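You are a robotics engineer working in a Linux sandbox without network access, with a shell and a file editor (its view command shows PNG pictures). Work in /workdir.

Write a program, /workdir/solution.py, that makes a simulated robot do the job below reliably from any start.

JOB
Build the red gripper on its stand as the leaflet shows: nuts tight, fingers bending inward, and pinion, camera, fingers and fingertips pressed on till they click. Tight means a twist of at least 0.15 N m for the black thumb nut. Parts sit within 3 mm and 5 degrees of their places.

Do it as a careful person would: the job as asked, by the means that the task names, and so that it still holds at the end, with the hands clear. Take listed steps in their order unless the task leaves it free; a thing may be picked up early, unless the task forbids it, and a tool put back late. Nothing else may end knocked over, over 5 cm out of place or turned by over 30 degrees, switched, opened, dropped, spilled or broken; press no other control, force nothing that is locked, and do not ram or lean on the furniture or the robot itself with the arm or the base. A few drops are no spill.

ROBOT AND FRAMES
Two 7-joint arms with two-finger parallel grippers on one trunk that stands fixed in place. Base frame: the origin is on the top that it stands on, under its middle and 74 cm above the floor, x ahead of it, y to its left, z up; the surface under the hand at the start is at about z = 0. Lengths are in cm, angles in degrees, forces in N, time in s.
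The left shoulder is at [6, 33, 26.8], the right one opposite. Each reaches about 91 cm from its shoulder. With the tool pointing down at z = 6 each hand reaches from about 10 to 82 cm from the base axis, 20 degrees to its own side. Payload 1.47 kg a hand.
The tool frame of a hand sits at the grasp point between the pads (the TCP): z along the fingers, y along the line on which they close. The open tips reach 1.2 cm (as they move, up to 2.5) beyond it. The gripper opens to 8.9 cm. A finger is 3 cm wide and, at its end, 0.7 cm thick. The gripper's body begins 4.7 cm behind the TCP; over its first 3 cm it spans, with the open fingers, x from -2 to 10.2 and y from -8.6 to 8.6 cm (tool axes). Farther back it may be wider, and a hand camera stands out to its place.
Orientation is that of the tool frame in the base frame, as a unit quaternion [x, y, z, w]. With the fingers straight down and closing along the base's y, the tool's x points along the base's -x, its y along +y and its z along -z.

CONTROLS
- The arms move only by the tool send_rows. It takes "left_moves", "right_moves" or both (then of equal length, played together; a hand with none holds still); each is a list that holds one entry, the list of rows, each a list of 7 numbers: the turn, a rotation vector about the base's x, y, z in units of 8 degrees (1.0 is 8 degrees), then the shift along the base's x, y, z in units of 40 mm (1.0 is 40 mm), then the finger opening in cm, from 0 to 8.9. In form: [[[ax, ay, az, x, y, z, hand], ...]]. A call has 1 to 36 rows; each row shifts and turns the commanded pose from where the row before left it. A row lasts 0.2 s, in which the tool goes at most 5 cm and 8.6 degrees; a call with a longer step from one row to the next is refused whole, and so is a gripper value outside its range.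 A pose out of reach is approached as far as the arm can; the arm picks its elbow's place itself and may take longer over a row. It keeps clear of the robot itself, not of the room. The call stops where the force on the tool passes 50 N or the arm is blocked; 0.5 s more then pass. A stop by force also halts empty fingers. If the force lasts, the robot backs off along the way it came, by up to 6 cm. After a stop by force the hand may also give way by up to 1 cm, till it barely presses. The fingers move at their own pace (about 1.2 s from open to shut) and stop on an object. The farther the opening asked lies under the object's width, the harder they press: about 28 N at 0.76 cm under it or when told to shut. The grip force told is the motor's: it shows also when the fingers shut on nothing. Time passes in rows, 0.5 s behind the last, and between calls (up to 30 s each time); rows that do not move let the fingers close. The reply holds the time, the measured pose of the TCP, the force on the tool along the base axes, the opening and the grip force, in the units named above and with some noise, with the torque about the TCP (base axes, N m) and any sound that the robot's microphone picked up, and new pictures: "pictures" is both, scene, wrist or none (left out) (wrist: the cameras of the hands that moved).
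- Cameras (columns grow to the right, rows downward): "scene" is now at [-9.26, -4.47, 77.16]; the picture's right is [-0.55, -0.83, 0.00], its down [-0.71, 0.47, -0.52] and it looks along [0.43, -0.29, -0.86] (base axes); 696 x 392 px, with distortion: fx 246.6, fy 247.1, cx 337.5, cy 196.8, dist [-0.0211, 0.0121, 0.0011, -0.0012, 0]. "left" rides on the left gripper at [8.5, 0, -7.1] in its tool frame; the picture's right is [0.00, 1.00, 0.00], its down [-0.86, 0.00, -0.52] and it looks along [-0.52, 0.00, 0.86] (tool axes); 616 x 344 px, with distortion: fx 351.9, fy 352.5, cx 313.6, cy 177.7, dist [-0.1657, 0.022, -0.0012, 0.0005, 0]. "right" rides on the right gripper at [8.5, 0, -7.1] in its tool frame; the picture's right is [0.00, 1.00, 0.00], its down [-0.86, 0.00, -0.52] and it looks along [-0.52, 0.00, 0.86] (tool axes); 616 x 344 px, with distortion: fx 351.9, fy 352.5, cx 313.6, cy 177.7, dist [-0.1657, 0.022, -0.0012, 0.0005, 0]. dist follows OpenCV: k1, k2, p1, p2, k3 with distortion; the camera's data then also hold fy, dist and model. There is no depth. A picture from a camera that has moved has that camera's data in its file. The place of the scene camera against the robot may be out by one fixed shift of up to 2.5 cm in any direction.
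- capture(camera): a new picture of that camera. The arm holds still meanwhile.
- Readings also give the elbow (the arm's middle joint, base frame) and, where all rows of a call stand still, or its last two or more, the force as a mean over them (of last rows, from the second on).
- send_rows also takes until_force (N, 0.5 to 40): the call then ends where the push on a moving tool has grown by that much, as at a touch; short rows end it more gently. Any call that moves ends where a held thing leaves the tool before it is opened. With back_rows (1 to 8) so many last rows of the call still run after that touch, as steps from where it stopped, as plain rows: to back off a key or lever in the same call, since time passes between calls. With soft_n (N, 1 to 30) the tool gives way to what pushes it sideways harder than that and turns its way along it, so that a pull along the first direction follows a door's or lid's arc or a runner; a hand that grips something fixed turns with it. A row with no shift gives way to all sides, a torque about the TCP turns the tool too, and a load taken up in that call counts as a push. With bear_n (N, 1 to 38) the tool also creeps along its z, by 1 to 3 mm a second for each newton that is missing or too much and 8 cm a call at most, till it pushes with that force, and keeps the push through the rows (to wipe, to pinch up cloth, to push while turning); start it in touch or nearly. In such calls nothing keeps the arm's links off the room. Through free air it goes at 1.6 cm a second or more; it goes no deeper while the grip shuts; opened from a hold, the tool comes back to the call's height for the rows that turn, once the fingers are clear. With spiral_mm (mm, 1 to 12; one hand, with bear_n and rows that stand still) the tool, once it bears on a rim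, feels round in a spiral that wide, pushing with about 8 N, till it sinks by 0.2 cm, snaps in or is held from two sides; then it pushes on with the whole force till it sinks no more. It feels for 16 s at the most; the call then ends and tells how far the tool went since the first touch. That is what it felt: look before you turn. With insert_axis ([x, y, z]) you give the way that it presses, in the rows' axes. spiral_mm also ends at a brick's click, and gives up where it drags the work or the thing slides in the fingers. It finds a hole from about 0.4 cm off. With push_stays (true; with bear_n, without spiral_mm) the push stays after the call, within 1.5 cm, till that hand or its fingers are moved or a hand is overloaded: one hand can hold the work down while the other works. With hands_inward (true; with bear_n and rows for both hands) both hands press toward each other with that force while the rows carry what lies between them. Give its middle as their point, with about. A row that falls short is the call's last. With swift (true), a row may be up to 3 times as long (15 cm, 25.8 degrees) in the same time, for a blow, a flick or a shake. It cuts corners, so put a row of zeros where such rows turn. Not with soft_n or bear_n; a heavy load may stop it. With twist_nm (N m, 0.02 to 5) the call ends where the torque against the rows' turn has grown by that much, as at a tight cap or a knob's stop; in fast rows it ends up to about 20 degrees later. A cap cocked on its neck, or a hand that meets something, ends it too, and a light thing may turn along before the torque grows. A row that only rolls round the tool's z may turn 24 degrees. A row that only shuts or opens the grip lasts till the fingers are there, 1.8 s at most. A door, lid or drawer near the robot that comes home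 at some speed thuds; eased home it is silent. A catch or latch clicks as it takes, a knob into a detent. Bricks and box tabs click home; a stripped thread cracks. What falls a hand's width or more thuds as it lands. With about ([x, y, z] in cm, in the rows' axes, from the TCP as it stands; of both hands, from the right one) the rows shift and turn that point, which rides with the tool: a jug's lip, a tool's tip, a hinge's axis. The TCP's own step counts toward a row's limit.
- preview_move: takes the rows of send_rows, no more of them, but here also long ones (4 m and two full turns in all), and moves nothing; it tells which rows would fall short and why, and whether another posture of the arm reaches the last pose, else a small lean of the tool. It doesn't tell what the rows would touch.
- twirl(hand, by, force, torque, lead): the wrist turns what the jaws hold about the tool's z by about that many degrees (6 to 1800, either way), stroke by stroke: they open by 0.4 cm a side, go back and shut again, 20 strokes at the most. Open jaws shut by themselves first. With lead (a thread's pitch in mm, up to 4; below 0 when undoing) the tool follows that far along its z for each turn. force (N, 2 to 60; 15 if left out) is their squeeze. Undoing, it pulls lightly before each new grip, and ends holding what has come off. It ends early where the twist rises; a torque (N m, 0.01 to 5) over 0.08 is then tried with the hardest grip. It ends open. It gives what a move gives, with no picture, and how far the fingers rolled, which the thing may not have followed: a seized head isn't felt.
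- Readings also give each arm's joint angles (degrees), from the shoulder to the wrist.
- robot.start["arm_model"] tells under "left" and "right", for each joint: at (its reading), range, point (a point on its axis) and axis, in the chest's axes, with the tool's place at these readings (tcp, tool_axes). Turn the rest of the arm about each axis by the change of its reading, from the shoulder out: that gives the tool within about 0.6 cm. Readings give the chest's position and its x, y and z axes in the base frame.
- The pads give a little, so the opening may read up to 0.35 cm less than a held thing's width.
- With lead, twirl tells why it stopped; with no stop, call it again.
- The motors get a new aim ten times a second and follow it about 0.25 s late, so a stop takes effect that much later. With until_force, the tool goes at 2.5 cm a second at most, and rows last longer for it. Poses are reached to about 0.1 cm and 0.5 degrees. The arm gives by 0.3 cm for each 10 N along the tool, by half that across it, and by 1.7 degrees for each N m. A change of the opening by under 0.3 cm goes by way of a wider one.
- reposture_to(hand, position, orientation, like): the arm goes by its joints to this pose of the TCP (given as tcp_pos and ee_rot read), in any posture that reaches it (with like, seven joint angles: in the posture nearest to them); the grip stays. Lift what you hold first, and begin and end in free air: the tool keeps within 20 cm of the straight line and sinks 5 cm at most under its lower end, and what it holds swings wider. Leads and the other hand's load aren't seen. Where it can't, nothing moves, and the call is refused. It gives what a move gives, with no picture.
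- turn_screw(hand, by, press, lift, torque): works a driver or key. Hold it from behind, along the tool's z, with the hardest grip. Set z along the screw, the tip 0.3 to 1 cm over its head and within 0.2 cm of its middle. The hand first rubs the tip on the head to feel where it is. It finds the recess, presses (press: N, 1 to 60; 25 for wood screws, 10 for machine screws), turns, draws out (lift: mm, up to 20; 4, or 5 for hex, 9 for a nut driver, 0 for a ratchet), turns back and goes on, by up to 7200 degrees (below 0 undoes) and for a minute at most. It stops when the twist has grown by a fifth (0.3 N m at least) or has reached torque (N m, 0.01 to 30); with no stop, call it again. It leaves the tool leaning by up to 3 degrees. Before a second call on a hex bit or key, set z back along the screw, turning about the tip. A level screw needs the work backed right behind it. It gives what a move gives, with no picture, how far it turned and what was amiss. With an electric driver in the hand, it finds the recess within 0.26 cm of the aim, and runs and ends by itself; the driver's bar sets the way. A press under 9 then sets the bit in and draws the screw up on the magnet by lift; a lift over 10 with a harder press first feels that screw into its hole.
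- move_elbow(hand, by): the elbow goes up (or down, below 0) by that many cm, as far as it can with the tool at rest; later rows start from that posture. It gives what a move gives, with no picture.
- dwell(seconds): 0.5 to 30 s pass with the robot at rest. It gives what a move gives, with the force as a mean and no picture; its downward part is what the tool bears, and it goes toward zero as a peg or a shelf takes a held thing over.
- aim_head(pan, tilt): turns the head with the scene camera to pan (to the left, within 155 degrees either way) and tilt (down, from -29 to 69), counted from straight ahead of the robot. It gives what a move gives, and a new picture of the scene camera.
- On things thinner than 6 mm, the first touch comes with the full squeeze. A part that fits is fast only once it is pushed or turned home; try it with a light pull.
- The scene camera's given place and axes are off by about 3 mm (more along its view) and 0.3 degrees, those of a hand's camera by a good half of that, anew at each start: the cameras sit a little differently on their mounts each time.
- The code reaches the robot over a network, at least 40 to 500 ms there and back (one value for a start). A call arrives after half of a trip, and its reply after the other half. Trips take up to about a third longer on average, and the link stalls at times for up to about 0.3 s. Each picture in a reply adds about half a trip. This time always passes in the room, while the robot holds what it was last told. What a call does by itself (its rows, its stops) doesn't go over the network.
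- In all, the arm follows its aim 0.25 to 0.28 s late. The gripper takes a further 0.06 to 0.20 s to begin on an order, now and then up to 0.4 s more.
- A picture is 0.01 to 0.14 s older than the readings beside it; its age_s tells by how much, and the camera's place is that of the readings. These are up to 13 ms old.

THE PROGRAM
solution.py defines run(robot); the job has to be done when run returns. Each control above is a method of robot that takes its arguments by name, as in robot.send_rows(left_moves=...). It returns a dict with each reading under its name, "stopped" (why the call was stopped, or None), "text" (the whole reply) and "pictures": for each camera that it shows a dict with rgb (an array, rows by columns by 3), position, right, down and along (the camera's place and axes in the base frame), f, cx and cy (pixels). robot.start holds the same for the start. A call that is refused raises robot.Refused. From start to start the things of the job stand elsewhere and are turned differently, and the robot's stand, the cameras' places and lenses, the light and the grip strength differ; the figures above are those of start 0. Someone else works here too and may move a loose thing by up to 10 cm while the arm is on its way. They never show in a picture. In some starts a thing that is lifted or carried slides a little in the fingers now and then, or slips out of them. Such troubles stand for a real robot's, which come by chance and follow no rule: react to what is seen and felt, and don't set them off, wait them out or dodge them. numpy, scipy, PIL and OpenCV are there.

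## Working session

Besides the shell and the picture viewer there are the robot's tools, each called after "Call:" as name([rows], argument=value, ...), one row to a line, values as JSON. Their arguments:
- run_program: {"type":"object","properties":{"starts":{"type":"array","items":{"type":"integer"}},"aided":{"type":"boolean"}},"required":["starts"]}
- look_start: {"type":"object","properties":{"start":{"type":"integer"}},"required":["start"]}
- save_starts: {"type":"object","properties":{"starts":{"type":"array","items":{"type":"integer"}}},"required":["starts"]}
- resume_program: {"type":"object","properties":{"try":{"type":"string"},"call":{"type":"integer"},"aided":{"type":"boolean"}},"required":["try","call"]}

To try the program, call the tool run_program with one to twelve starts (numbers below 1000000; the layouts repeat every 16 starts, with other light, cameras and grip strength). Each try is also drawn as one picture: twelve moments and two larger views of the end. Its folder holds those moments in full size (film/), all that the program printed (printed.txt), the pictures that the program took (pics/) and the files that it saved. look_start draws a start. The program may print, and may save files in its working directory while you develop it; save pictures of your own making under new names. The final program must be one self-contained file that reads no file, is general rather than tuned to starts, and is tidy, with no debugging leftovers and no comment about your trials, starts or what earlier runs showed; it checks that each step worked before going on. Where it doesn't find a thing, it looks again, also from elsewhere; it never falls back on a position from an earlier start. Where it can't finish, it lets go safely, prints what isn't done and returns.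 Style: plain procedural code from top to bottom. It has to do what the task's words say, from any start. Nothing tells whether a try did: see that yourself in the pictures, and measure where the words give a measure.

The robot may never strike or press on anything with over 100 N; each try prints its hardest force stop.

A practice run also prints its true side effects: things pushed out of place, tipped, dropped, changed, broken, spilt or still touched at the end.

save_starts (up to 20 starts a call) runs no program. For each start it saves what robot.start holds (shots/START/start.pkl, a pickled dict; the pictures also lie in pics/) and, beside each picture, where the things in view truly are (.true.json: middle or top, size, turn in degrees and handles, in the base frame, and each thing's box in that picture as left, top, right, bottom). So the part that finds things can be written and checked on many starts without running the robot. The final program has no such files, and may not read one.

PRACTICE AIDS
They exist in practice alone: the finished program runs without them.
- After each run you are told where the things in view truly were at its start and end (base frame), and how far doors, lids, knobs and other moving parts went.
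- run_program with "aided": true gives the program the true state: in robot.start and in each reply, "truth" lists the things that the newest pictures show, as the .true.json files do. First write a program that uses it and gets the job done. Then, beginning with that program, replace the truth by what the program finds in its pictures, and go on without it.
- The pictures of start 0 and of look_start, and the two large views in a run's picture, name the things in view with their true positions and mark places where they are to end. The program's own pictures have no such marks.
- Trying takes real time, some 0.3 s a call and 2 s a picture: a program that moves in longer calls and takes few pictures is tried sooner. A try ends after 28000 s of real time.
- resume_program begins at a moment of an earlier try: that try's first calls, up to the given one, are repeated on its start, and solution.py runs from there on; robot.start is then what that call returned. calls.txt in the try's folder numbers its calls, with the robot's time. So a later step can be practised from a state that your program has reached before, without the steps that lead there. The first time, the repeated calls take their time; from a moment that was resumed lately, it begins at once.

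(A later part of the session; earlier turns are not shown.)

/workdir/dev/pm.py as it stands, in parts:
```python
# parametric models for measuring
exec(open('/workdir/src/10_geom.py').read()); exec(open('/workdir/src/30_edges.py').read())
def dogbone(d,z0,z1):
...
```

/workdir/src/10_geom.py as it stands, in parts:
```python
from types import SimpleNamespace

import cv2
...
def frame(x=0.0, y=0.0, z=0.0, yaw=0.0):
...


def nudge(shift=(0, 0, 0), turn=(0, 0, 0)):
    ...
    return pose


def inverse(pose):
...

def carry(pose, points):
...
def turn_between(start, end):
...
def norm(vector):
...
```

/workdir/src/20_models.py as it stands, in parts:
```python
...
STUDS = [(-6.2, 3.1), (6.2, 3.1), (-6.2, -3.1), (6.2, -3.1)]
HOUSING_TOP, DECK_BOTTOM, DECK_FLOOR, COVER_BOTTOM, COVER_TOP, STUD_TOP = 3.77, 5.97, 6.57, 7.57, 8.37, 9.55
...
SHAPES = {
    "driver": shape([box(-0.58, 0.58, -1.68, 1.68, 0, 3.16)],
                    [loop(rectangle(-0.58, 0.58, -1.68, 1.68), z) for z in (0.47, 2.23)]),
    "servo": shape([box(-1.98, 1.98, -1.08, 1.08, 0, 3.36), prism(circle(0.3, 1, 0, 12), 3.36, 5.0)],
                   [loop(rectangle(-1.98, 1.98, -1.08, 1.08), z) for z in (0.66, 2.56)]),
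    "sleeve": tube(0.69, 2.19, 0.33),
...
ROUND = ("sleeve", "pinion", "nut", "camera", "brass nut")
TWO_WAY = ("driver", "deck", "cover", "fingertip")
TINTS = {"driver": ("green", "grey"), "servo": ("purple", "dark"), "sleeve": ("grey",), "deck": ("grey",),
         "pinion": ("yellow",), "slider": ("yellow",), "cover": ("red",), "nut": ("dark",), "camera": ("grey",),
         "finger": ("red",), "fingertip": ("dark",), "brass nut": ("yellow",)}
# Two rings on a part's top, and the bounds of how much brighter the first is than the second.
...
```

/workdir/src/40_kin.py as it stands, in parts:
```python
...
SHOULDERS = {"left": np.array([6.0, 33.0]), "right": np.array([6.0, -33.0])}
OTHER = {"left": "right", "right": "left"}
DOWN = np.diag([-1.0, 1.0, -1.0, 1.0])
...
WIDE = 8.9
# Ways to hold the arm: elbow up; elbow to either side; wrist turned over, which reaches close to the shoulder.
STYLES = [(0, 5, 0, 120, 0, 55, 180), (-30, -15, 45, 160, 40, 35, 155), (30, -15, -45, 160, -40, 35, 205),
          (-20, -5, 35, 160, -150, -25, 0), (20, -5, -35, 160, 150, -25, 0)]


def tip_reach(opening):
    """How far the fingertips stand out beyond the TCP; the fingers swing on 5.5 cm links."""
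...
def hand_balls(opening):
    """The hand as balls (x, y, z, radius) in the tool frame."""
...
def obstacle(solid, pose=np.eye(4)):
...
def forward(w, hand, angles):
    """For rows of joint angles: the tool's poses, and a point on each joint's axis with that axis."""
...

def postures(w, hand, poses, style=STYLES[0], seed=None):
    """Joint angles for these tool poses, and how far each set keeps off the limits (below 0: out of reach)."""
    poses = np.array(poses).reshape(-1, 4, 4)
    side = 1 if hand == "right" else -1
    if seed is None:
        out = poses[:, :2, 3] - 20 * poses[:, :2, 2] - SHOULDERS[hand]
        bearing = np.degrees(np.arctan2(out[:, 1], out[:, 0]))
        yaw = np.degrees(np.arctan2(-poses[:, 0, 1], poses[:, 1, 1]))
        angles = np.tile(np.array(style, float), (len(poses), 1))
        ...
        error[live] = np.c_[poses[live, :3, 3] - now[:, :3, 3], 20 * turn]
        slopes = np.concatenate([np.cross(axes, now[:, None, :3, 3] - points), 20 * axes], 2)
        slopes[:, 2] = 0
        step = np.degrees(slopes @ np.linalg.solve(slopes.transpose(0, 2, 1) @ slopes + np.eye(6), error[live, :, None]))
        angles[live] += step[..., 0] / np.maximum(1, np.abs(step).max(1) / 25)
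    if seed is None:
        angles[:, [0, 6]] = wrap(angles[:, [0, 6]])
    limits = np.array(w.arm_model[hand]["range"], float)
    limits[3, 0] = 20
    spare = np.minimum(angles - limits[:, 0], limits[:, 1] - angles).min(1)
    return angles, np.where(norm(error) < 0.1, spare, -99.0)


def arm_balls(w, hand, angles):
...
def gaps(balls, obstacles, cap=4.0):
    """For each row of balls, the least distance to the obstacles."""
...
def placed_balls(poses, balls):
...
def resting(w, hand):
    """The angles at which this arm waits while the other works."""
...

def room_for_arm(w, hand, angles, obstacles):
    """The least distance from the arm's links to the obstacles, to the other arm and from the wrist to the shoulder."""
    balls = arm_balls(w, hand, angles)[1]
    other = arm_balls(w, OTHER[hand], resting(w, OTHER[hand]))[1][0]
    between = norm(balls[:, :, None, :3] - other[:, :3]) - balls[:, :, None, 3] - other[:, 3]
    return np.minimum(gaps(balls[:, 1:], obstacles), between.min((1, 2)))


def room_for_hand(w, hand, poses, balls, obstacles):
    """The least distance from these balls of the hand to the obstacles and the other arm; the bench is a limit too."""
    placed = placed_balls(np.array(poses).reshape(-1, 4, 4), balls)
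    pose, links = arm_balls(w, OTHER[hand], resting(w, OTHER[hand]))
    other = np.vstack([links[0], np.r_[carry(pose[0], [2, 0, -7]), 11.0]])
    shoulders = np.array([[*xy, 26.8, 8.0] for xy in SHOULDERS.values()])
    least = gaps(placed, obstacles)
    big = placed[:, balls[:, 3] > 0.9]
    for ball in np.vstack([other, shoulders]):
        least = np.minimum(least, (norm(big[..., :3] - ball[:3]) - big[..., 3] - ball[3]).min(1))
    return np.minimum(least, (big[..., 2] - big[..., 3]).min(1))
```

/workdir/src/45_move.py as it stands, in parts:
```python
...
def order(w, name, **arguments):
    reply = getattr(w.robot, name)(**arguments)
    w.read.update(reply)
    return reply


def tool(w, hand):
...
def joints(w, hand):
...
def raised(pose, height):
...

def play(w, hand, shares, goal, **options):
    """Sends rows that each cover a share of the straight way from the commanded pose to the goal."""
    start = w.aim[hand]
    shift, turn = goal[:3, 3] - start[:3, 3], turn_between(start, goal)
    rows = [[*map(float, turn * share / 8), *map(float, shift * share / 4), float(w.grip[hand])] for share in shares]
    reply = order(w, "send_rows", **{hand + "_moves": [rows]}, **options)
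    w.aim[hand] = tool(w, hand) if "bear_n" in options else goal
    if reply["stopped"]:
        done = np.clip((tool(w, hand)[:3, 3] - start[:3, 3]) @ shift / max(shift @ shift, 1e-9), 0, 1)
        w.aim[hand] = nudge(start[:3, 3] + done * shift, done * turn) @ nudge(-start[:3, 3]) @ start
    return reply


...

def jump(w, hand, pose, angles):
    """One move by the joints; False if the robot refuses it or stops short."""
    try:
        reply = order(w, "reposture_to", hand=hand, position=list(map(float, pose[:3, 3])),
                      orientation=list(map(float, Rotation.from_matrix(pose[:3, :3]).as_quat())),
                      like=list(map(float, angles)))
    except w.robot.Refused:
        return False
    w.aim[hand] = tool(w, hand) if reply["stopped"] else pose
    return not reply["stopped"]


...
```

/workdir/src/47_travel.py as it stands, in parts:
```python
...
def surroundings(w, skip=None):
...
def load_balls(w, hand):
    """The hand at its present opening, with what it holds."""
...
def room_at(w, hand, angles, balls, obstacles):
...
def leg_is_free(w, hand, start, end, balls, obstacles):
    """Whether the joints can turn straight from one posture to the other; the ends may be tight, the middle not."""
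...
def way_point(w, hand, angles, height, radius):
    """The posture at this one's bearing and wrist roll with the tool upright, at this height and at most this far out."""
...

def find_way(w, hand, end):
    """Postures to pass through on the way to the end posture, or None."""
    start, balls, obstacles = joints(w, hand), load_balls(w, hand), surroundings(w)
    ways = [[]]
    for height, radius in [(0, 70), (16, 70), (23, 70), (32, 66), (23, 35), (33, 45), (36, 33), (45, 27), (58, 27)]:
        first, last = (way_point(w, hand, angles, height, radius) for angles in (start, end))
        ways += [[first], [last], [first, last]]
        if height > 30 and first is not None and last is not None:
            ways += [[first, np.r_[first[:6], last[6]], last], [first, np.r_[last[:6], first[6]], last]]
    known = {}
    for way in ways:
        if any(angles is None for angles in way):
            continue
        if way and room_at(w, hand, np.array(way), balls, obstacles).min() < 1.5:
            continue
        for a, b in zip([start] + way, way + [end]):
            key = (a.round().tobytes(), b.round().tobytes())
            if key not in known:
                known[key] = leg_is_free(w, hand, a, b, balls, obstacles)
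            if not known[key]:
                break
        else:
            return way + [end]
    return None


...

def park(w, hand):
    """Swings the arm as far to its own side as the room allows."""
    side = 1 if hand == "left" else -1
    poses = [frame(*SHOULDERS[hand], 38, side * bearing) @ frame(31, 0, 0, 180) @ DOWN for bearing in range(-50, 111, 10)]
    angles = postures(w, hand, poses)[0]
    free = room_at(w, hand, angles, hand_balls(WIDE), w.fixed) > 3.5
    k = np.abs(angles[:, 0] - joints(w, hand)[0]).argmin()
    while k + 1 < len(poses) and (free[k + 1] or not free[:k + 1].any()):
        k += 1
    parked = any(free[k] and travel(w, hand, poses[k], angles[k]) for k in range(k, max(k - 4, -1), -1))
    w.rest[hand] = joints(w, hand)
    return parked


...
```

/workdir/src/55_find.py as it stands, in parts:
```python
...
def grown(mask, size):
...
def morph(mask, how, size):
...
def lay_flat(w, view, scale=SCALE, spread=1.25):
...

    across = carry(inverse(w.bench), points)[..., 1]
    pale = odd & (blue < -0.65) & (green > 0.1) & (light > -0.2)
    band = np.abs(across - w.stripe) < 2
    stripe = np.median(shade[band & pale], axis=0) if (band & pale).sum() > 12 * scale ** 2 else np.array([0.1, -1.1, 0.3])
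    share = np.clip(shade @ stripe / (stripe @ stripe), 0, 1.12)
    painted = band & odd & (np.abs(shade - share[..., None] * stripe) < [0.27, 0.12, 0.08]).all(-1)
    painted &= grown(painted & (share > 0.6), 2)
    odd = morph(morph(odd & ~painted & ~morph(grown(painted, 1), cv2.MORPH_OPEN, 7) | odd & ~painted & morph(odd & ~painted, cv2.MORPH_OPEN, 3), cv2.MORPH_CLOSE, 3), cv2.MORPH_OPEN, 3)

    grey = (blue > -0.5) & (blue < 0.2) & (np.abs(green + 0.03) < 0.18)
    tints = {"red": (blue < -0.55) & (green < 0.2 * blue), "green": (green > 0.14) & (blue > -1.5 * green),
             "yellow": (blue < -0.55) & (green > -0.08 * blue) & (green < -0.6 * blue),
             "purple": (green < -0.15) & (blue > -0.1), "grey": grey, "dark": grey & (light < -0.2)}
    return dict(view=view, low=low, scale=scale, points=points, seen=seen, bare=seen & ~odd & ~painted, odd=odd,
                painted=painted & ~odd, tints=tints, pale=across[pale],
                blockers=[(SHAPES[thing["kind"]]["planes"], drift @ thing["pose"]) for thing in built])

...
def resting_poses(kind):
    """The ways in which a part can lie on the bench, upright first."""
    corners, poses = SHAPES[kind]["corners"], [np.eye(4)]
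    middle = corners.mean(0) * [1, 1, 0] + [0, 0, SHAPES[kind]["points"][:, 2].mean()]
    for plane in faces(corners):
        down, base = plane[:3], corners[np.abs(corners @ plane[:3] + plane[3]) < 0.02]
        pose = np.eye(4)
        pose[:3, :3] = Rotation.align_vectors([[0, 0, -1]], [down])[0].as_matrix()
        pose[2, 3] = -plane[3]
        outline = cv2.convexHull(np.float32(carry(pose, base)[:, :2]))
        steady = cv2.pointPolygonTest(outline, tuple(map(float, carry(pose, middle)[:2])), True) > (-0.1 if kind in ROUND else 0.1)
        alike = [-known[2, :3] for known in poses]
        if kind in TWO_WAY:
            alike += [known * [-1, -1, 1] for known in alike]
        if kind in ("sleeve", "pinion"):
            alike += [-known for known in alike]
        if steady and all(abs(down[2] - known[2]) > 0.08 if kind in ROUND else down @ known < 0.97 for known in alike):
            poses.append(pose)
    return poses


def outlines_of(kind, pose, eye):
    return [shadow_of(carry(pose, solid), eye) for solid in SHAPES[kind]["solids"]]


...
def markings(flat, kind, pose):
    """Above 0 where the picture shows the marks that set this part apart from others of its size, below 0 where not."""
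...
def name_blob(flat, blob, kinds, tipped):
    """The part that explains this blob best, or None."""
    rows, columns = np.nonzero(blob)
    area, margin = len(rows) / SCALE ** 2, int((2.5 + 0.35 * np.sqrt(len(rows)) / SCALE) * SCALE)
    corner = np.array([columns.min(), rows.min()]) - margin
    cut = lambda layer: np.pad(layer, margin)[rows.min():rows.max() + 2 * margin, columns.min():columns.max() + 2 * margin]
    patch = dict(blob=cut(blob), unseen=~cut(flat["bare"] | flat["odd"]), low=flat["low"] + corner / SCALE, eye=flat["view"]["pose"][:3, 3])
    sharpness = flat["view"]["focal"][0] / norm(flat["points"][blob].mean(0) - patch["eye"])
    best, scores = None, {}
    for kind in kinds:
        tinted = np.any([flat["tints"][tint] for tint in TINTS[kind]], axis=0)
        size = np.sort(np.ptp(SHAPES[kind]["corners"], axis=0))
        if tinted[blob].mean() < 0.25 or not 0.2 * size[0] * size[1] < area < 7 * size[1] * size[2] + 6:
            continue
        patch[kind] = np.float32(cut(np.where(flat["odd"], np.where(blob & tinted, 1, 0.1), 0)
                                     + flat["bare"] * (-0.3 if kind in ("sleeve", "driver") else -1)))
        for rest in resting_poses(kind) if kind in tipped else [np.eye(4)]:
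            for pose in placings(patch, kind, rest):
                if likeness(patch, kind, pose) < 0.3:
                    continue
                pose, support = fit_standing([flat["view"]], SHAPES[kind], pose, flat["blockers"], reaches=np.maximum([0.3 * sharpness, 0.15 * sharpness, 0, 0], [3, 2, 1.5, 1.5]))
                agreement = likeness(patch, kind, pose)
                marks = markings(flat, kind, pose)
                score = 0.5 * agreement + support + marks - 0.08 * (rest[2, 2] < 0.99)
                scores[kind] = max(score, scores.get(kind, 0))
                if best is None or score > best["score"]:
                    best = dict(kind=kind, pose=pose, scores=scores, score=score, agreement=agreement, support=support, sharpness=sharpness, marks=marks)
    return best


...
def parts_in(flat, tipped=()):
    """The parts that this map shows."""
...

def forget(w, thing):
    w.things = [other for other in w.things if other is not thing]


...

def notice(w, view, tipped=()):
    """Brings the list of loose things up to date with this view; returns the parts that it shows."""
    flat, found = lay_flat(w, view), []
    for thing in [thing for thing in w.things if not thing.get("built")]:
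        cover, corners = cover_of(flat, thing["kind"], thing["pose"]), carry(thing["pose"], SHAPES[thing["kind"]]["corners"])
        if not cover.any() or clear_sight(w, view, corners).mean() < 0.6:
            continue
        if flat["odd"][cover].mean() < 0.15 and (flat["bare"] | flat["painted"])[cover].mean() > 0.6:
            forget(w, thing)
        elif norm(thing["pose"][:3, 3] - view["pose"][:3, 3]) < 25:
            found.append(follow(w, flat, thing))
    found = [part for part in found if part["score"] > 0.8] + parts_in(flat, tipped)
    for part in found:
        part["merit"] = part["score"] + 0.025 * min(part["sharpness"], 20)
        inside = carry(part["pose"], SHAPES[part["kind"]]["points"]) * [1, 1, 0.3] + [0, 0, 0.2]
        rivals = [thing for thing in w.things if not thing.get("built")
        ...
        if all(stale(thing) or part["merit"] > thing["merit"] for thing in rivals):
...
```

```bash
cd /workdir && cp -r src /tmp/src_v1 && python3 - <<'E'
import re
p='src/40_kin.py'; s=open(p).read()
s=s.replace('''# Ways to hold the arm: elbow up; elbow to either side; wrist turned over, which reaches close to the shoulder.
STYLES = [(0, 5, 0, 120, 0, 55, 180), (-30, -15, 45, 160, 40, 35, 155), (30, -15, -45, 160, -40, 35, 205),
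          (-20, -5, 35, 160, -150, -25, 0), (20, -5, -35, 160, 150, -25, 0)]
''','''# Ways to hold the arm, with their costs: elbow up; elbow to a side; wrist turned over, which reaches near the shoulder.
STYLES = [((0, 5, 0, 120, 0, 55, 180), 0), ((30, -15, -45, 160, -40, 35, 205), 4), ((20, -5, -35, 160, 150, -25, 0), 6),
          ((-30, -15, 45, 160, 40, 35, 155), 7), ((-20, -5, 35, 160, -150, -25, 0), 9)]
''')
s=s.replace("style=STYLES[0], seed","style=STYLES[0][0], seed")
s=s.replace('''    limits[3, 0] = 20
''','''    limits[1, 0], limits[3, 0] = -80, 20
''')
a=s.index('def room_for_arm'); 
s=s[:a]+'''def room_for_arm(w, hand, angles, obstacles):
    """The least distance from the arm's links to the obstacles and the other arm, and from the hand to its upper arm."""
    poses, balls = arm_balls(w, hand, angles)
    other = arm_balls(w, OTHER[hand], resting(w, OTHER[hand]))[1][0]
    between = norm(balls[:, :, None, :3] - other[:, :3]) - balls[:, :, None, 3] - other[:, 3]
    body, shoulder = placed_balls(poses, hand_balls(3)[hand_balls(3)[:, 3] > 1.9]), np.array([*SHOULDERS[hand], 26.8])
    upper, offsets = balls[:, 2:3, :3] - shoulder, body[..., :3] - shoulder
    along = np.clip((offsets * upper).sum(2) / (upper * upper).sum(2), 0, 1)
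    folded = (norm(offsets - along[..., None] * upper) - body[..., 3]).min(1) - 7.8 - 2.5 * (np.atleast_2d(angles)[:, 2] > 15)
    return np.min([gaps(balls[:, 1:], obstacles), between.min((1, 2)), folded], axis=0)


def room_for_hand(w, hand, poses, balls, obstacles):
    """The least distance from these balls of the hand to the obstacles, the other arm, the columns and the bench."""
    placed = placed_balls(np.array(poses).reshape(-1, 4, 4), balls)
    pose, links = arm_balls(w, OTHER[hand], resting(w, OTHER[hand]))
    least = gaps(placed, obstacles)
    for shoulder in SHOULDERS.values():
        above = np.maximum(0, placed[..., 2] - 28)
        least = np.minimum(least, (np.hypot(norm(placed[..., :2] - shoulder), above) - placed[..., 3]).min(1) - 7.6)
    big = placed[:, balls[:, 3] > 0.9]
    for ball in np.vstack([links[0], np.r_[carry(pose[0], [2, 0, -7]), 11.0]]):
        least = np.minimum(least, (norm(big[..., :3] - ball[:3]) - big[..., 3] - ball[3]).min(1))
    return np.minimum(least, (big[..., 2] - big[..., 3]).min(1))
'''
open(p,'w').write(s)

p='src/45_move.py'; s=open(p).read()
s=s.replace('''    w.read.update(reply)
''','''    w.read.update(reply)
    w.heard += "".join(line for line in reply["text"].splitlines() if line.startswith("heard"))
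''')
a=s.index('def play('); b=s.index('def jump(')
s=s[:a]+'''def between(start, end, share):
    pose = nudge(turn=share * turn_between(start, end)) @ start
    pose[:3, 3] = start[:3, 3] + share * (end[:3, 3] - start[:3, 3])
    return pose


def play(w, hand, poses, **options):
    """Sends one row for each of these poses of the tool, and keeps track of the pose that the robot then aims at."""
    legs = list(zip([w.aim[hand], *poses], poses))
    rows = np.array([[*turn_between(a, b) / 8, *(b[:3, 3] - a[:3, 3]) / 4, w.grip[hand]] for a, b in legs])
    reply = order(w, "send_rows", **{hand + "_moves": [rows.tolist()]}, **options)
    w.aim[hand] = tool(w, hand) if reply["stopped"] or "bear_n" in options else poses[-1]
    if "row's line" in (reply["stopped"] or ""):
        passed = [between(a, b, share) for a, b in legs for share in np.linspace(0, 1, 12)]
        w.aim[hand] = min(passed, key=lambda pose: norm(pose[:3, 3] - tool(w, hand)[:3, 3]))
    return reply


def eased(length, pace):
    """Shares of a way, for rows that go at most pace cm each and that ease in and out."""
    count = int(np.clip(np.ceil(length / pace * 1.6), 2, 30))
    return (1 - np.cos(np.linspace(0, np.pi, count + 1)[1:])) / 2


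def glide(w, hand, goal, pace=2.0, **options):
    start = w.aim[hand]
    length = max(norm(goal[:3, 3] - start[:3, 3]), norm(turn_between(start, goal)) / 2.5)
    return play(w, hand, [between(start, goal, share) for share in eased(length, pace)], **options)


def set_grip(w, hand, opening):
    w.grip[hand] = float(np.clip(opening, 0, WIDE))
    return play(w, hand, [w.aim[hand]])


'''+s[b:]
open(p,'w').write(s)

p='src/47_travel.py'; s=open(p).read()
a=s.index('def find_way('); b=s.index('def park(')
s=s[:a]+'''def leg_name(start, end):
    return tuple(np.round(np.r_[start, end] / 4))


def find_way(w, hand, end, verdicts):
    """Postures to pass through on the way to the end posture, or None; verdicts holds what is known of single legs."""
    start, balls, obstacles = joints(w, hand), load_balls(w, hand), surroundings(w)
    ways = [[]]
    for height, radius in [(0, 70), (16, 70), (23, 70), (32, 66), (23, 35), (33, 45), (36, 33), (45, 27), (58, 27)]:
        first, last = (way_point(w, hand, angles, height, radius) for angles in (start, end))
        ways += [[first], [last], [first, last]]
        if height > 30 and first is not None and last is not None:
            ways += [[first, np.r_[first[:6], last[6]], last], [first, np.r_[last[:6], first[6]], last]]
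    for way in ways:
        if any(angles is None for angles in way):
            continue
        if way and room_at(w, hand, np.array(way), balls, obstacles).min() < 1.5:
            continue
        for a, b in zip([start] + way, way + [end]):
            if leg_name(a, b) not in verdicts:
                verdicts[leg_name(a, b)] = leg_is_free(w, hand, a, b, balls, obstacles)
            if not verdicts[leg_name(a, b)]:
                break
        else:
            return way + [end]
    return None


def step_out(w, hand):
    """A short straight move to where the arm has more room; False if there is none."""
    shifts = [frame(yaw=yaw)[:3, :3] @ [out, 0, up] for yaw in range(0, 360, 45) for out, up in ((0, 4), (3, 3), (5, 0.5))]
    paths = np.array([[nudge(share * shift) @ w.aim[hand] for share in (0, 0.25, 0.5, 0.75, 1)] for shift in shifts])
    angles, spare = postures(w, hand, paths, seed=joints(w, hand))
    room = room_at(w, hand, angles, load_balls(w, hand), surroundings(w)).reshape(-1, 5)
    gain = np.where((spare.reshape(-1, 5)[:, 1:].min(1) > 1) & (room.min(1) > room[:, 0] - 0.2), room[:, -1] - room[:, 0], -9)
    return gain.max() > -0.2 and not glide(w, hand, paths[gain.argmax(), -1])["stopped"]


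def travel(w, hand, pose, angles):
    """Takes the tool through free air to this pose, with the arm at these angles; tries other ways where one is refused."""
    verdicts, steps_out = {}, 2
    for attempt in range(7):
        way = find_way(w, hand, angles, verdicts)
        if way is None or attempt == 3:
            log("  no way", hand, joints(w, hand), angles, attempt)
            steps_out -= 1
            if steps_out < 0 or not step_out(w, hand):
                break
            continue
        for start, end in zip([joints(w, hand)] + way, way):
            count = int(np.abs((end - start) * [1, 0.5, 1, 0.5, 0.7, 0.5, 0.2]).max() / 75) + 1
            stops = [(forward(w, hand, step)[0][0], step) for step in np.linspace(start, end, count + 1)[1:]]
            if end is angles:
                stops[-1] = (pose, angles)
            if not all(jump(w, hand, *stop) for stop in stops):
                verdicts[leg_name(start, end)] = verdicts[leg_name(joints(w, hand), end)] = False
                break
        else:
            return True
        if w.read["stopped"]:
            return False
    w.shunned.append((hand, angles))
    return False


'''+s[b:]
open(p,'w').write(s)
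E
cat > src/60_grasp.py <<'E'
# ---------------------------------------------------------------- choosing a grip and a stance

# The pinches of each part: the axis along which the fingers close, the width, the patch that they touch (the x and y of
# its middle, half its length, its bottom and top) and a cost. Those that cost 5 or more serve only to move a part about.
PINCHES = {
    "driver": [(0, 1.16, 0, 0, 1.68, 1.55, 3.16, 0), (1, 3.36, 0, 0, 0.58, 1.55, 3.16, 2)],
    "servo": [(1, 2.16, 0, 0, 1.98, 1.55, 3.36, 0), (0, 3.96, 0, 0, 1.08, 1.55, 3.36, 2)],
    "sleeve": [(1, 1.38, 0, 0, 0, 0.5, 2.19, 0)],
    "deck": [(1, 5.0, 0, 0, 1.5, 0.2, 1.56, 0), (1, 7.8, 6.15, 0, 0.45, 0.15, 0.6, 7), (1, 7.8, -6.15, 0, 0.45, 0.15, 0.6, 7)],
    "pinion": [(1, 2.0, 0, 0, 0, 0.15, 0.86, 0)],
    "slider": [(1, 1.18, 0, 0, 0.59, 1.15, 3.02, 0), (0, 1.18, 0, 0, 0.59, 1.15, 3.02, 0),
               (1, 2.9, 0, -0.65, 0.9, 0.15, 0.86, 5), (1, 1.14, 3.5, -1.53, 1.0, 0.15, 0.86, 6)],
    "cover": [(1, 5.0, 0, 0, 1.5, 0.15, 0.79, 0), (1, 7.8, 6.15, 0, 0.45, 0.15, 0.79, 7), (1, 7.8, -6.15, 0, 0.45, 0.15, 0.79, 7)],
    "nut": [(1, 2.0, 0, 0, 0, 0.8, 1.96, 0)],
    "camera": [(1, 2.14, 0, 0, 0, 0.2, 1.32, 0)],
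    "finger": [(1, 2.16, 0, 0, 1.08, 0.35, 1.77, 0), (1, 1.36, 1.11, 0, 0.39, 4.55, 5.7, 5), (0, 0.78, 1.11, 0, 0.68, 4.55, 5.7, 5)],
    "fingertip": [(0, 1.48, 0, 0, 1.03, 0.3, 1.98, 0), (1, 2.06, 0, 0, 0.74, 0.3, 1.98, 0)],
}
# The grips that are tried, first the plain ones and then all: leans, shifts along the pads, lifts, and the slack of the fingers.
TIERS = [((0, 15, -15), (0,), (0,), 1.0), ((0, 15, -15, 30, -30, 45, 58), (0, 0.45, -0.45, 0.9, -0.9), (0, 0.7), 0.6)]


def tilt_of(pose):
    return np.degrees(np.arccos(np.clip(pose[2, 2], -1, 1)))


def pad_floor(grip, width):
    """The height of the fingertips' lowest corner."""
    return carry(grip, [[-1.55, 0, tip_reach(width)], [1.55, 0, tip_reach(width)]])[:, 2].min()


def grips_on(kind, pose, leans, shifts, lifts):
    """Tool poses that grip the part at this pose; those with the same key hold it alike."""
    own, grips = [obstacle(solid, pose) for solid in SHAPES[kind]["solids"]], []
    spinning = kind in ROUND and abs(pose[2, 2]) > 0.9
    for number, (axis, width, x, y, half, bottom, top, cost) in enumerate(PINCHES[kind]):
        closing = np.cross(pose[:3, 2], [0, 0, 1]) if kind in ROUND and not spinning else pose[:3, axis]
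        if abs(closing[2]) > 0.2:
            continue
        patch = carry(pose, [[x + along * axis, y + along * (1 - axis), z]
                             for along in np.linspace(-half, half, 5) for z in np.linspace(bottom, top, 9)])
        floor, tip, found = max(0.15, patch[:, 2].min() * (pose[2, 2] > 0.99)), tip_reach(width), []
        for turn, lean, shift, lift in product((0,) if spinning else (0, 180), leans, shifts, lifts):
            grip = (frame(*patch.mean(0), np.degrees(np.arctan2(-closing[0], closing[1])) + turn) @ DOWN
                    @ nudge(turn=(0, lean, 0)) @ frame(1.8 * np.sin(np.radians(lean)) + shift, 0, -tip))
            grip = raised(grip, max(floor, patch[:, 2].min() - 1.0) + lift - pad_floor(grip, width))
            inside = carry(inverse(grip), patch)
            bite = np.minimum(1.5 - np.abs(inside[:, 0]), tip - inside[:, 2]).max()
            if bite > 0.25:
                found.append(dict(pose=grip, width=width, point=carry(inverse(pose), patch.mean(0)),
                                  key=(number, 0 if kind in TWO_WAY and tilt_of(pose) < 8 and not x else turn, lean, shift, lift),
                                  cost=cost + abs(lean) / 6 + 1.5 * abs(shift) + lift + 0.5 / bite))
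        if found:
            free = gaps(placed_balls(np.array([grip["pose"] for grip in found]), hand_balls(width + 0.4)), own) > 0.05
            grips += [grip for grip, clear in zip(found, free) if clear]
    spins = [frame(*pose[:2, 3], 0, yaw) @ frame(*-pose[:2, 3]) for yaw in range(0, 360, 15 if spinning else 360)]
    return [dict(grip, pose=spin @ grip["pose"]) for grip in grips for spin in spins]


def backed(poses, distance, slant):
    """The tool drawn back from these poses: straight up, or with slant up a little and then along its own axis."""
    up = min(distance, 0.9) if slant else distance
    return raised(poses, up) @ frame(z=up - distance)


def stances(w, hand, grips, skip=None, rise=7.0, slack=1.0, slant=False):
    """The ways in which this arm can come down to these grips, the easiest first."""
    obstacles, found = surroundings(w, skip), []
    grips = [grip for grip in grips if norm(carry(grip["pose"], [0, 0, -28])[:2] - SHOULDERS[hand]) < 74]
    for width in {grip["width"] for grip in grips}:
        chosen, balls = [grip for grip in grips if grip["width"] == width], hand_balls(width + slack)
        poses = np.array([grip["pose"] for grip in chosen])
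        room_behind = lambda poses, distance: room_for_hand(w, hand, backed(poses, distance, slant), balls, obstacles)
        room = room_behind(poses, 0)
        for distance in (0.9, 1.8, 3, 5, rise):
            if distance <= rise and (room > 0.08).any():
                room[room > 0.08] = np.minimum(room[room > 0.08], room_behind(poses[room > 0.08], distance))
        live = np.flatnonzero(room > 0.08)
        if not len(live):
            continue
        rises, lofty = rise + np.array([0, 2, 4, 7, 11]), np.zeros((5, len(poses)))
        lofty[:, live] = np.minimum.accumulate([room_behind(poses[live], distance) > 0.08 for distance in rises])
        lofty[:, live] *= np.minimum([room_behind(poses[live], distance) for distance in rises], 2.0)
        rises = rises[(lofty - 0.03 * rises[:, None]).argmax(0)]
        tops = np.array([backed(pose, distance, slant) for pose, distance in zip(poses, rises)])
        for style, penalty in STYLES:
            if not len(live):
                break
            low, low_spare = postures(w, hand, poses[live], style)
            high, high_spare = postures(w, hand, tops[live], seed=low)
            spare = np.minimum(low_spare, high_spare)
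            clear = np.minimum(room_for_arm(w, hand, low, obstacles), room_for_arm(w, hand, high, obstacles))
            good = (spare > 3) & (clear > 0.8)
            for k, index in zip(np.flatnonzero(good), live[good]):
                cost = (chosen[index]["cost"] + penalty + 1 / (room[index] + 0.1) + 12 / spare[k] + 1 / clear[k]
                        + 2 * (2 - lofty[:, index].max()))
                found.append(dict(chosen[index], hand=hand, cost=cost, room=room[index], slack=slack, angles=low[k],
                                  rise=rises[index], slant=slant, top=tops[index], top_angles=high[k]))
            live = live[~good]
    return sorted(found, key=lambda stance: stance["cost"] + effort(w, stance))


def effort(w, stance):
    """The cost of getting to a stance; high where the arm has failed at a posture like it."""
    hand, angles = stance["hand"], stance["top_angles"]
    failures = sum(other == hand and np.abs(angles - failed).max() < 12 for other, failed in w.shunned)
    return np.abs((angles - joints(w, hand)) * [1, 1, 1, 1, 1, 1, 0.4]).max() / 100 + 2 * (hand != w.busy) + 8 * failures


def mounting_costs(w, step, tier):
    """For each hand and way of holding the part, how hard it is to put it in."""
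    if tier not in step["costs"]:
        leans, shifts, lifts, slack = TIERS[tier]
        centred = step["kind"] == "nut"
        grips = grips_on(step["kind"], goal_of(step), (0,) if centred else leans[:3], (0,) if centred else shifts, lifts)
        grips, costs = [grip for grip in grips if PINCHES[step["kind"]][grip["key"][0]][-1] < 5], {}
        for hand in OTHER:
            for stance in stances(w, hand, grips, rise=step["depth"] + 3, slack=0.7):
                costs[hand, stance["key"]] = min(stance["cost"], costs.get((hand, stance["key"]), 99))
        step["costs"][tier] = costs
    return step["costs"][tier]


def symmetries(kind):
    spins = [frame(yaw=yaw) for yaw in range(0, 360, 15 if kind in ROUND else 180 if kind in TWO_WAY else 360)]
    flip = frame(z=SHAPES[kind]["corners"][:, 2].max()) @ DOWN
    return spins + [spin @ flip for spin in spins if kind in REVERSIBLE]


def setting(kind, in_hand, width):
    """The most upright way to put the held part on the bench: the part's resting pose and the tool's, or None."""
    for rest in sorted(RESTS[kind], key=tilt_of):
        grips = rest @ np.array(symmetries(kind)) @ inverse(in_hand)
        grips = grips[(np.abs(grips[:, 2, 1]) < 0.15) & (grips[:, 2, 2] < 0) & (grips[:, 2, 0] > -0.6) & (grips[:, 2, 0] < 0.88)]
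        grip = max(grips, key=lambda grip: min(pad_floor(grip, width), 0.1) - abs(grip[2, 1]), default=None)
        if grip is not None and pad_floor(grip, width) > -0.35:
            return rest, raised(grip, max(0, 0.1 - pad_floor(grip, width)))
    return None


def plan_pick(w, step, thing, near=None):
    """The best stance in which to take this part, or None. It is direct if the part can be put in as it is then held;
    otherwise the part has to be set down elsewhere first, and more upright if it has tipped over."""
    kind, pose, best, tilts = thing["kind"], thing["pose"], None, {}
    for tier, (leans, shifts, lifts, slack) in enumerate(TIERS):
        grips = [grip for grip in grips_on(kind, pose, leans, shifts, lifts) if near is None
                 or norm(grip["pose"][:3, 3] - near["pose"][:3, 3]) < 2 and norm(turn_between(grip["pose"], near["pose"])) < 12]
        costs = mounting_costs(w, step, tier)
        for stance in [stance for hand in ([near["hand"]] if near else OTHER)
                       for stance in stances(w, hand, grips, thing, slack=slack, slant=True)]:
            key = stance["key"]
            if key not in tilts:
                way = setting(kind, inverse(stance["pose"]) @ pose, stance["width"])
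                tilts[key] = tilt_of(way[0]) if way else np.inf
            mounting = costs.get((stance["hand"], key), np.inf) if tilt_of(pose) < 8 else np.inf
            moving = min(costs.values(), default=20) + 7 + tilts[key] / 4
            stance.update(direct=mounting < moving, tilt=tilts[key], total=stance["cost"] + effort(w, stance) + min(mounting, moving))
            if stance["total"] < (best["total"] if best else np.inf):
                best = stance
        if best and best["direct"] and best["total"] < 10:
            break
    return best


def goal_of(step):
    return step["base"]["pose"] @ step["offset"]


def leaflet_steps(stand):
    """The leaflet's steps: each part, what it goes onto and where, and how far it slides on."""
    def step(kind, base, offset, depth):
        return dict(kind=kind, base=base, offset=offset, depth=depth, costs={})

    servo = step("servo", stand, frame(-1, 0, HOUSING_TOP - 1.4), 1.4)
    deck = step("deck", stand, frame(z=DECK_BOTTOM), STUD_TOP - DECK_BOTTOM)
    sliders = [step("slider", deck, frame(yaw=yaw) @ frame(-3.5, 0, DECK_FLOOR - DECK_BOTTOM), 1.0) for yaw in (0, 180)]
    cover = step("cover", stand, frame(z=COVER_BOTTOM), 2.05)
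    fingers = [step("finger", slider, frame(z=COVER_TOP - DECK_FLOOR), 1.22) for slider in sliders]
    return [step("driver", stand, frame(3.6, 0, HOUSING_TOP - 1.4), 1.4), servo,
            *[step("sleeve", stand, frame(x, y, HOUSING_TOP), STUD_TOP - HOUSING_TOP) for x, y in STUDS],
            deck, step("pinion", servo, frame(1, 0, DECK_FLOOR - HOUSING_TOP + 1.4), 0.8), *sliders, cover,
            *[step("nut", stand, frame(x, y, COVER_TOP), STUD_TOP - COVER_TOP) for x, y in STUDS],
            step("camera", cover, frame(z=0.79), 0.64), *fingers,
            *[step("fingertip", finger, frame(1.11, 0, 4.37), 1.33) for finger in fingers]]
E
python3 - <<'E'
p='/workdir/src/10_geom.py'; s=open(p).read()
s=s.replace("from types import SimpleNamespace\n","from itertools import product\nfrom types import SimpleNamespace\n"); open(p,'w').write(s)
p='/workdir/src/20_models.py'; s=open(p).read()
s=s.replace('''TWO_WAY = ("driver", "deck", "cover", "fingertip")
''','''TWO_WAY = ("driver", "deck", "cover", "fingertip")
REVERSIBLE = ("sleeve", "pinion")
CLICKING = ("pinion", "camera", "finger", "fingertip")
'''); open(p,'w').write(s)
p='/workdir/src/55_find.py'; s=open(p).read()
s=s.replace('''        if kind in ("sleeve", "pinion"):
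            alike''','''        if kind in REVERSIBLE:
            alike''')
s=s.replace('''            poses.append(pose)
    return poses

''','''            poses.append(pose)
    return poses


RESTS = {kind: resting_poses(kind) for kind in TINTS}

''')
s=s.replace("for rest in resting_poses(kind) if kind in tipped else [np.eye(4)]:","for rest in RESTS[kind] if kind in tipped else RESTS[kind][:1]:")
s=s.replace("def notice(w, view, tipped=()):","def notice(w, view):").replace("parts_in(flat, tipped)\n    for part in found:","parts_in(flat, w.tipped)\n    for part in found:")
s=s.replace('''            forget(w, thing)
        elif norm''','''            forget(w, thing)
            w.hints.append((thing["kind"], thing["pose"][:3, 3]))
        elif norm''')
s=s.replace('''    marks = markings(flat, kind, pose)
    return dict(kind=kind, pose=pose, support=support''','''    marks = markings(flat, kind, pose) * (0.3 if kind == "sleeve" else 1)
    return dict(kind=kind, pose=pose, support=support''')
s=s.replace('''    odd = morph(morph(odd & ~painted & ~morph(grown(painted, 1), cv2.MORPH_OPEN, 7) | odd & ~painted & morph(odd & ~painted, cv2.MORPH_OPEN, 3), cv2.MORPH_CLOSE, 3), cv2.MORPH_OPEN, 3)
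''','''    odd &= ~painted
    odd &= ~morph(grown(painted, 1), cv2.MORPH_OPEN, 7) | morph(odd, cv2.MORPH_OPEN, 3)
    odd = morph(morph(odd, cv2.MORPH_CLOSE, 3), cv2.MORPH_OPEN, 3)
''')
open(p,'w').write(s)
E
cat dev/t14.py dev/t11.py | cut -c1-250; ls /tmp/det* /tmp/prep* | head -3
```

```text
exec(open('/workdir/dev/sv.py').read())
for s in map(int,sys.argv[1:]):
    t=time.time()
    try: w,vs=prepared(s)
    except TypeError as e: print(s,'fail'); continue
    del w.robot
    pickle.dump((w,vs),open(f'/tmp/prep{s}.pkl','wb'))
exec(open('/workdir/dev/sv.py').read())
for s in map(int,sys.argv[1:]):
    w,vs=pickle.load(open(f'/tmp/prep{s}.pkl','rb')); t=time.time(); c=[]; w.ground=np.zeros(GRID.shape[:2],np.int8)
    for k,v in enumerate(vs):
        for x in notice(w,v): x['view']=k
    pickle.dump(w,open(f'/tmp/det{s}.pkl','wb')); T=truth(s); out=f'{s} t{time.time()-t:.0f} c{len(w.clutter)} '
    for kind,n in COUNTS.items():
        L=sorted([x for x in w.things if x['kind']==kind],key=lambda x:-x['score'])
        if len(L)<n: out+=f' MISSING {kind}'
        elif len(L)>n and L[n-1]['score']-L[n]['score']<.15: out+=f" close {kind} {L[n-1]['score']:.2f}/{L[n]['score']:.2f}"
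        for t in T:
            if t[0]==kind and not any(norm(middle_of(kind,x['pose'])[:2]-t[1][:2])<.8 and (kind in ROUND or abs(wrap(t[2]-yaw_of(x['pose']),180 if kind in TWO_WAY else 360))<8) for x in L[:n]): out+=f' WRONG {kind}{t[1][:2]}'
    print(out)
/tmp/det0.pkl
/tmp/det1.pkl
/tmp/det10.pkl
```

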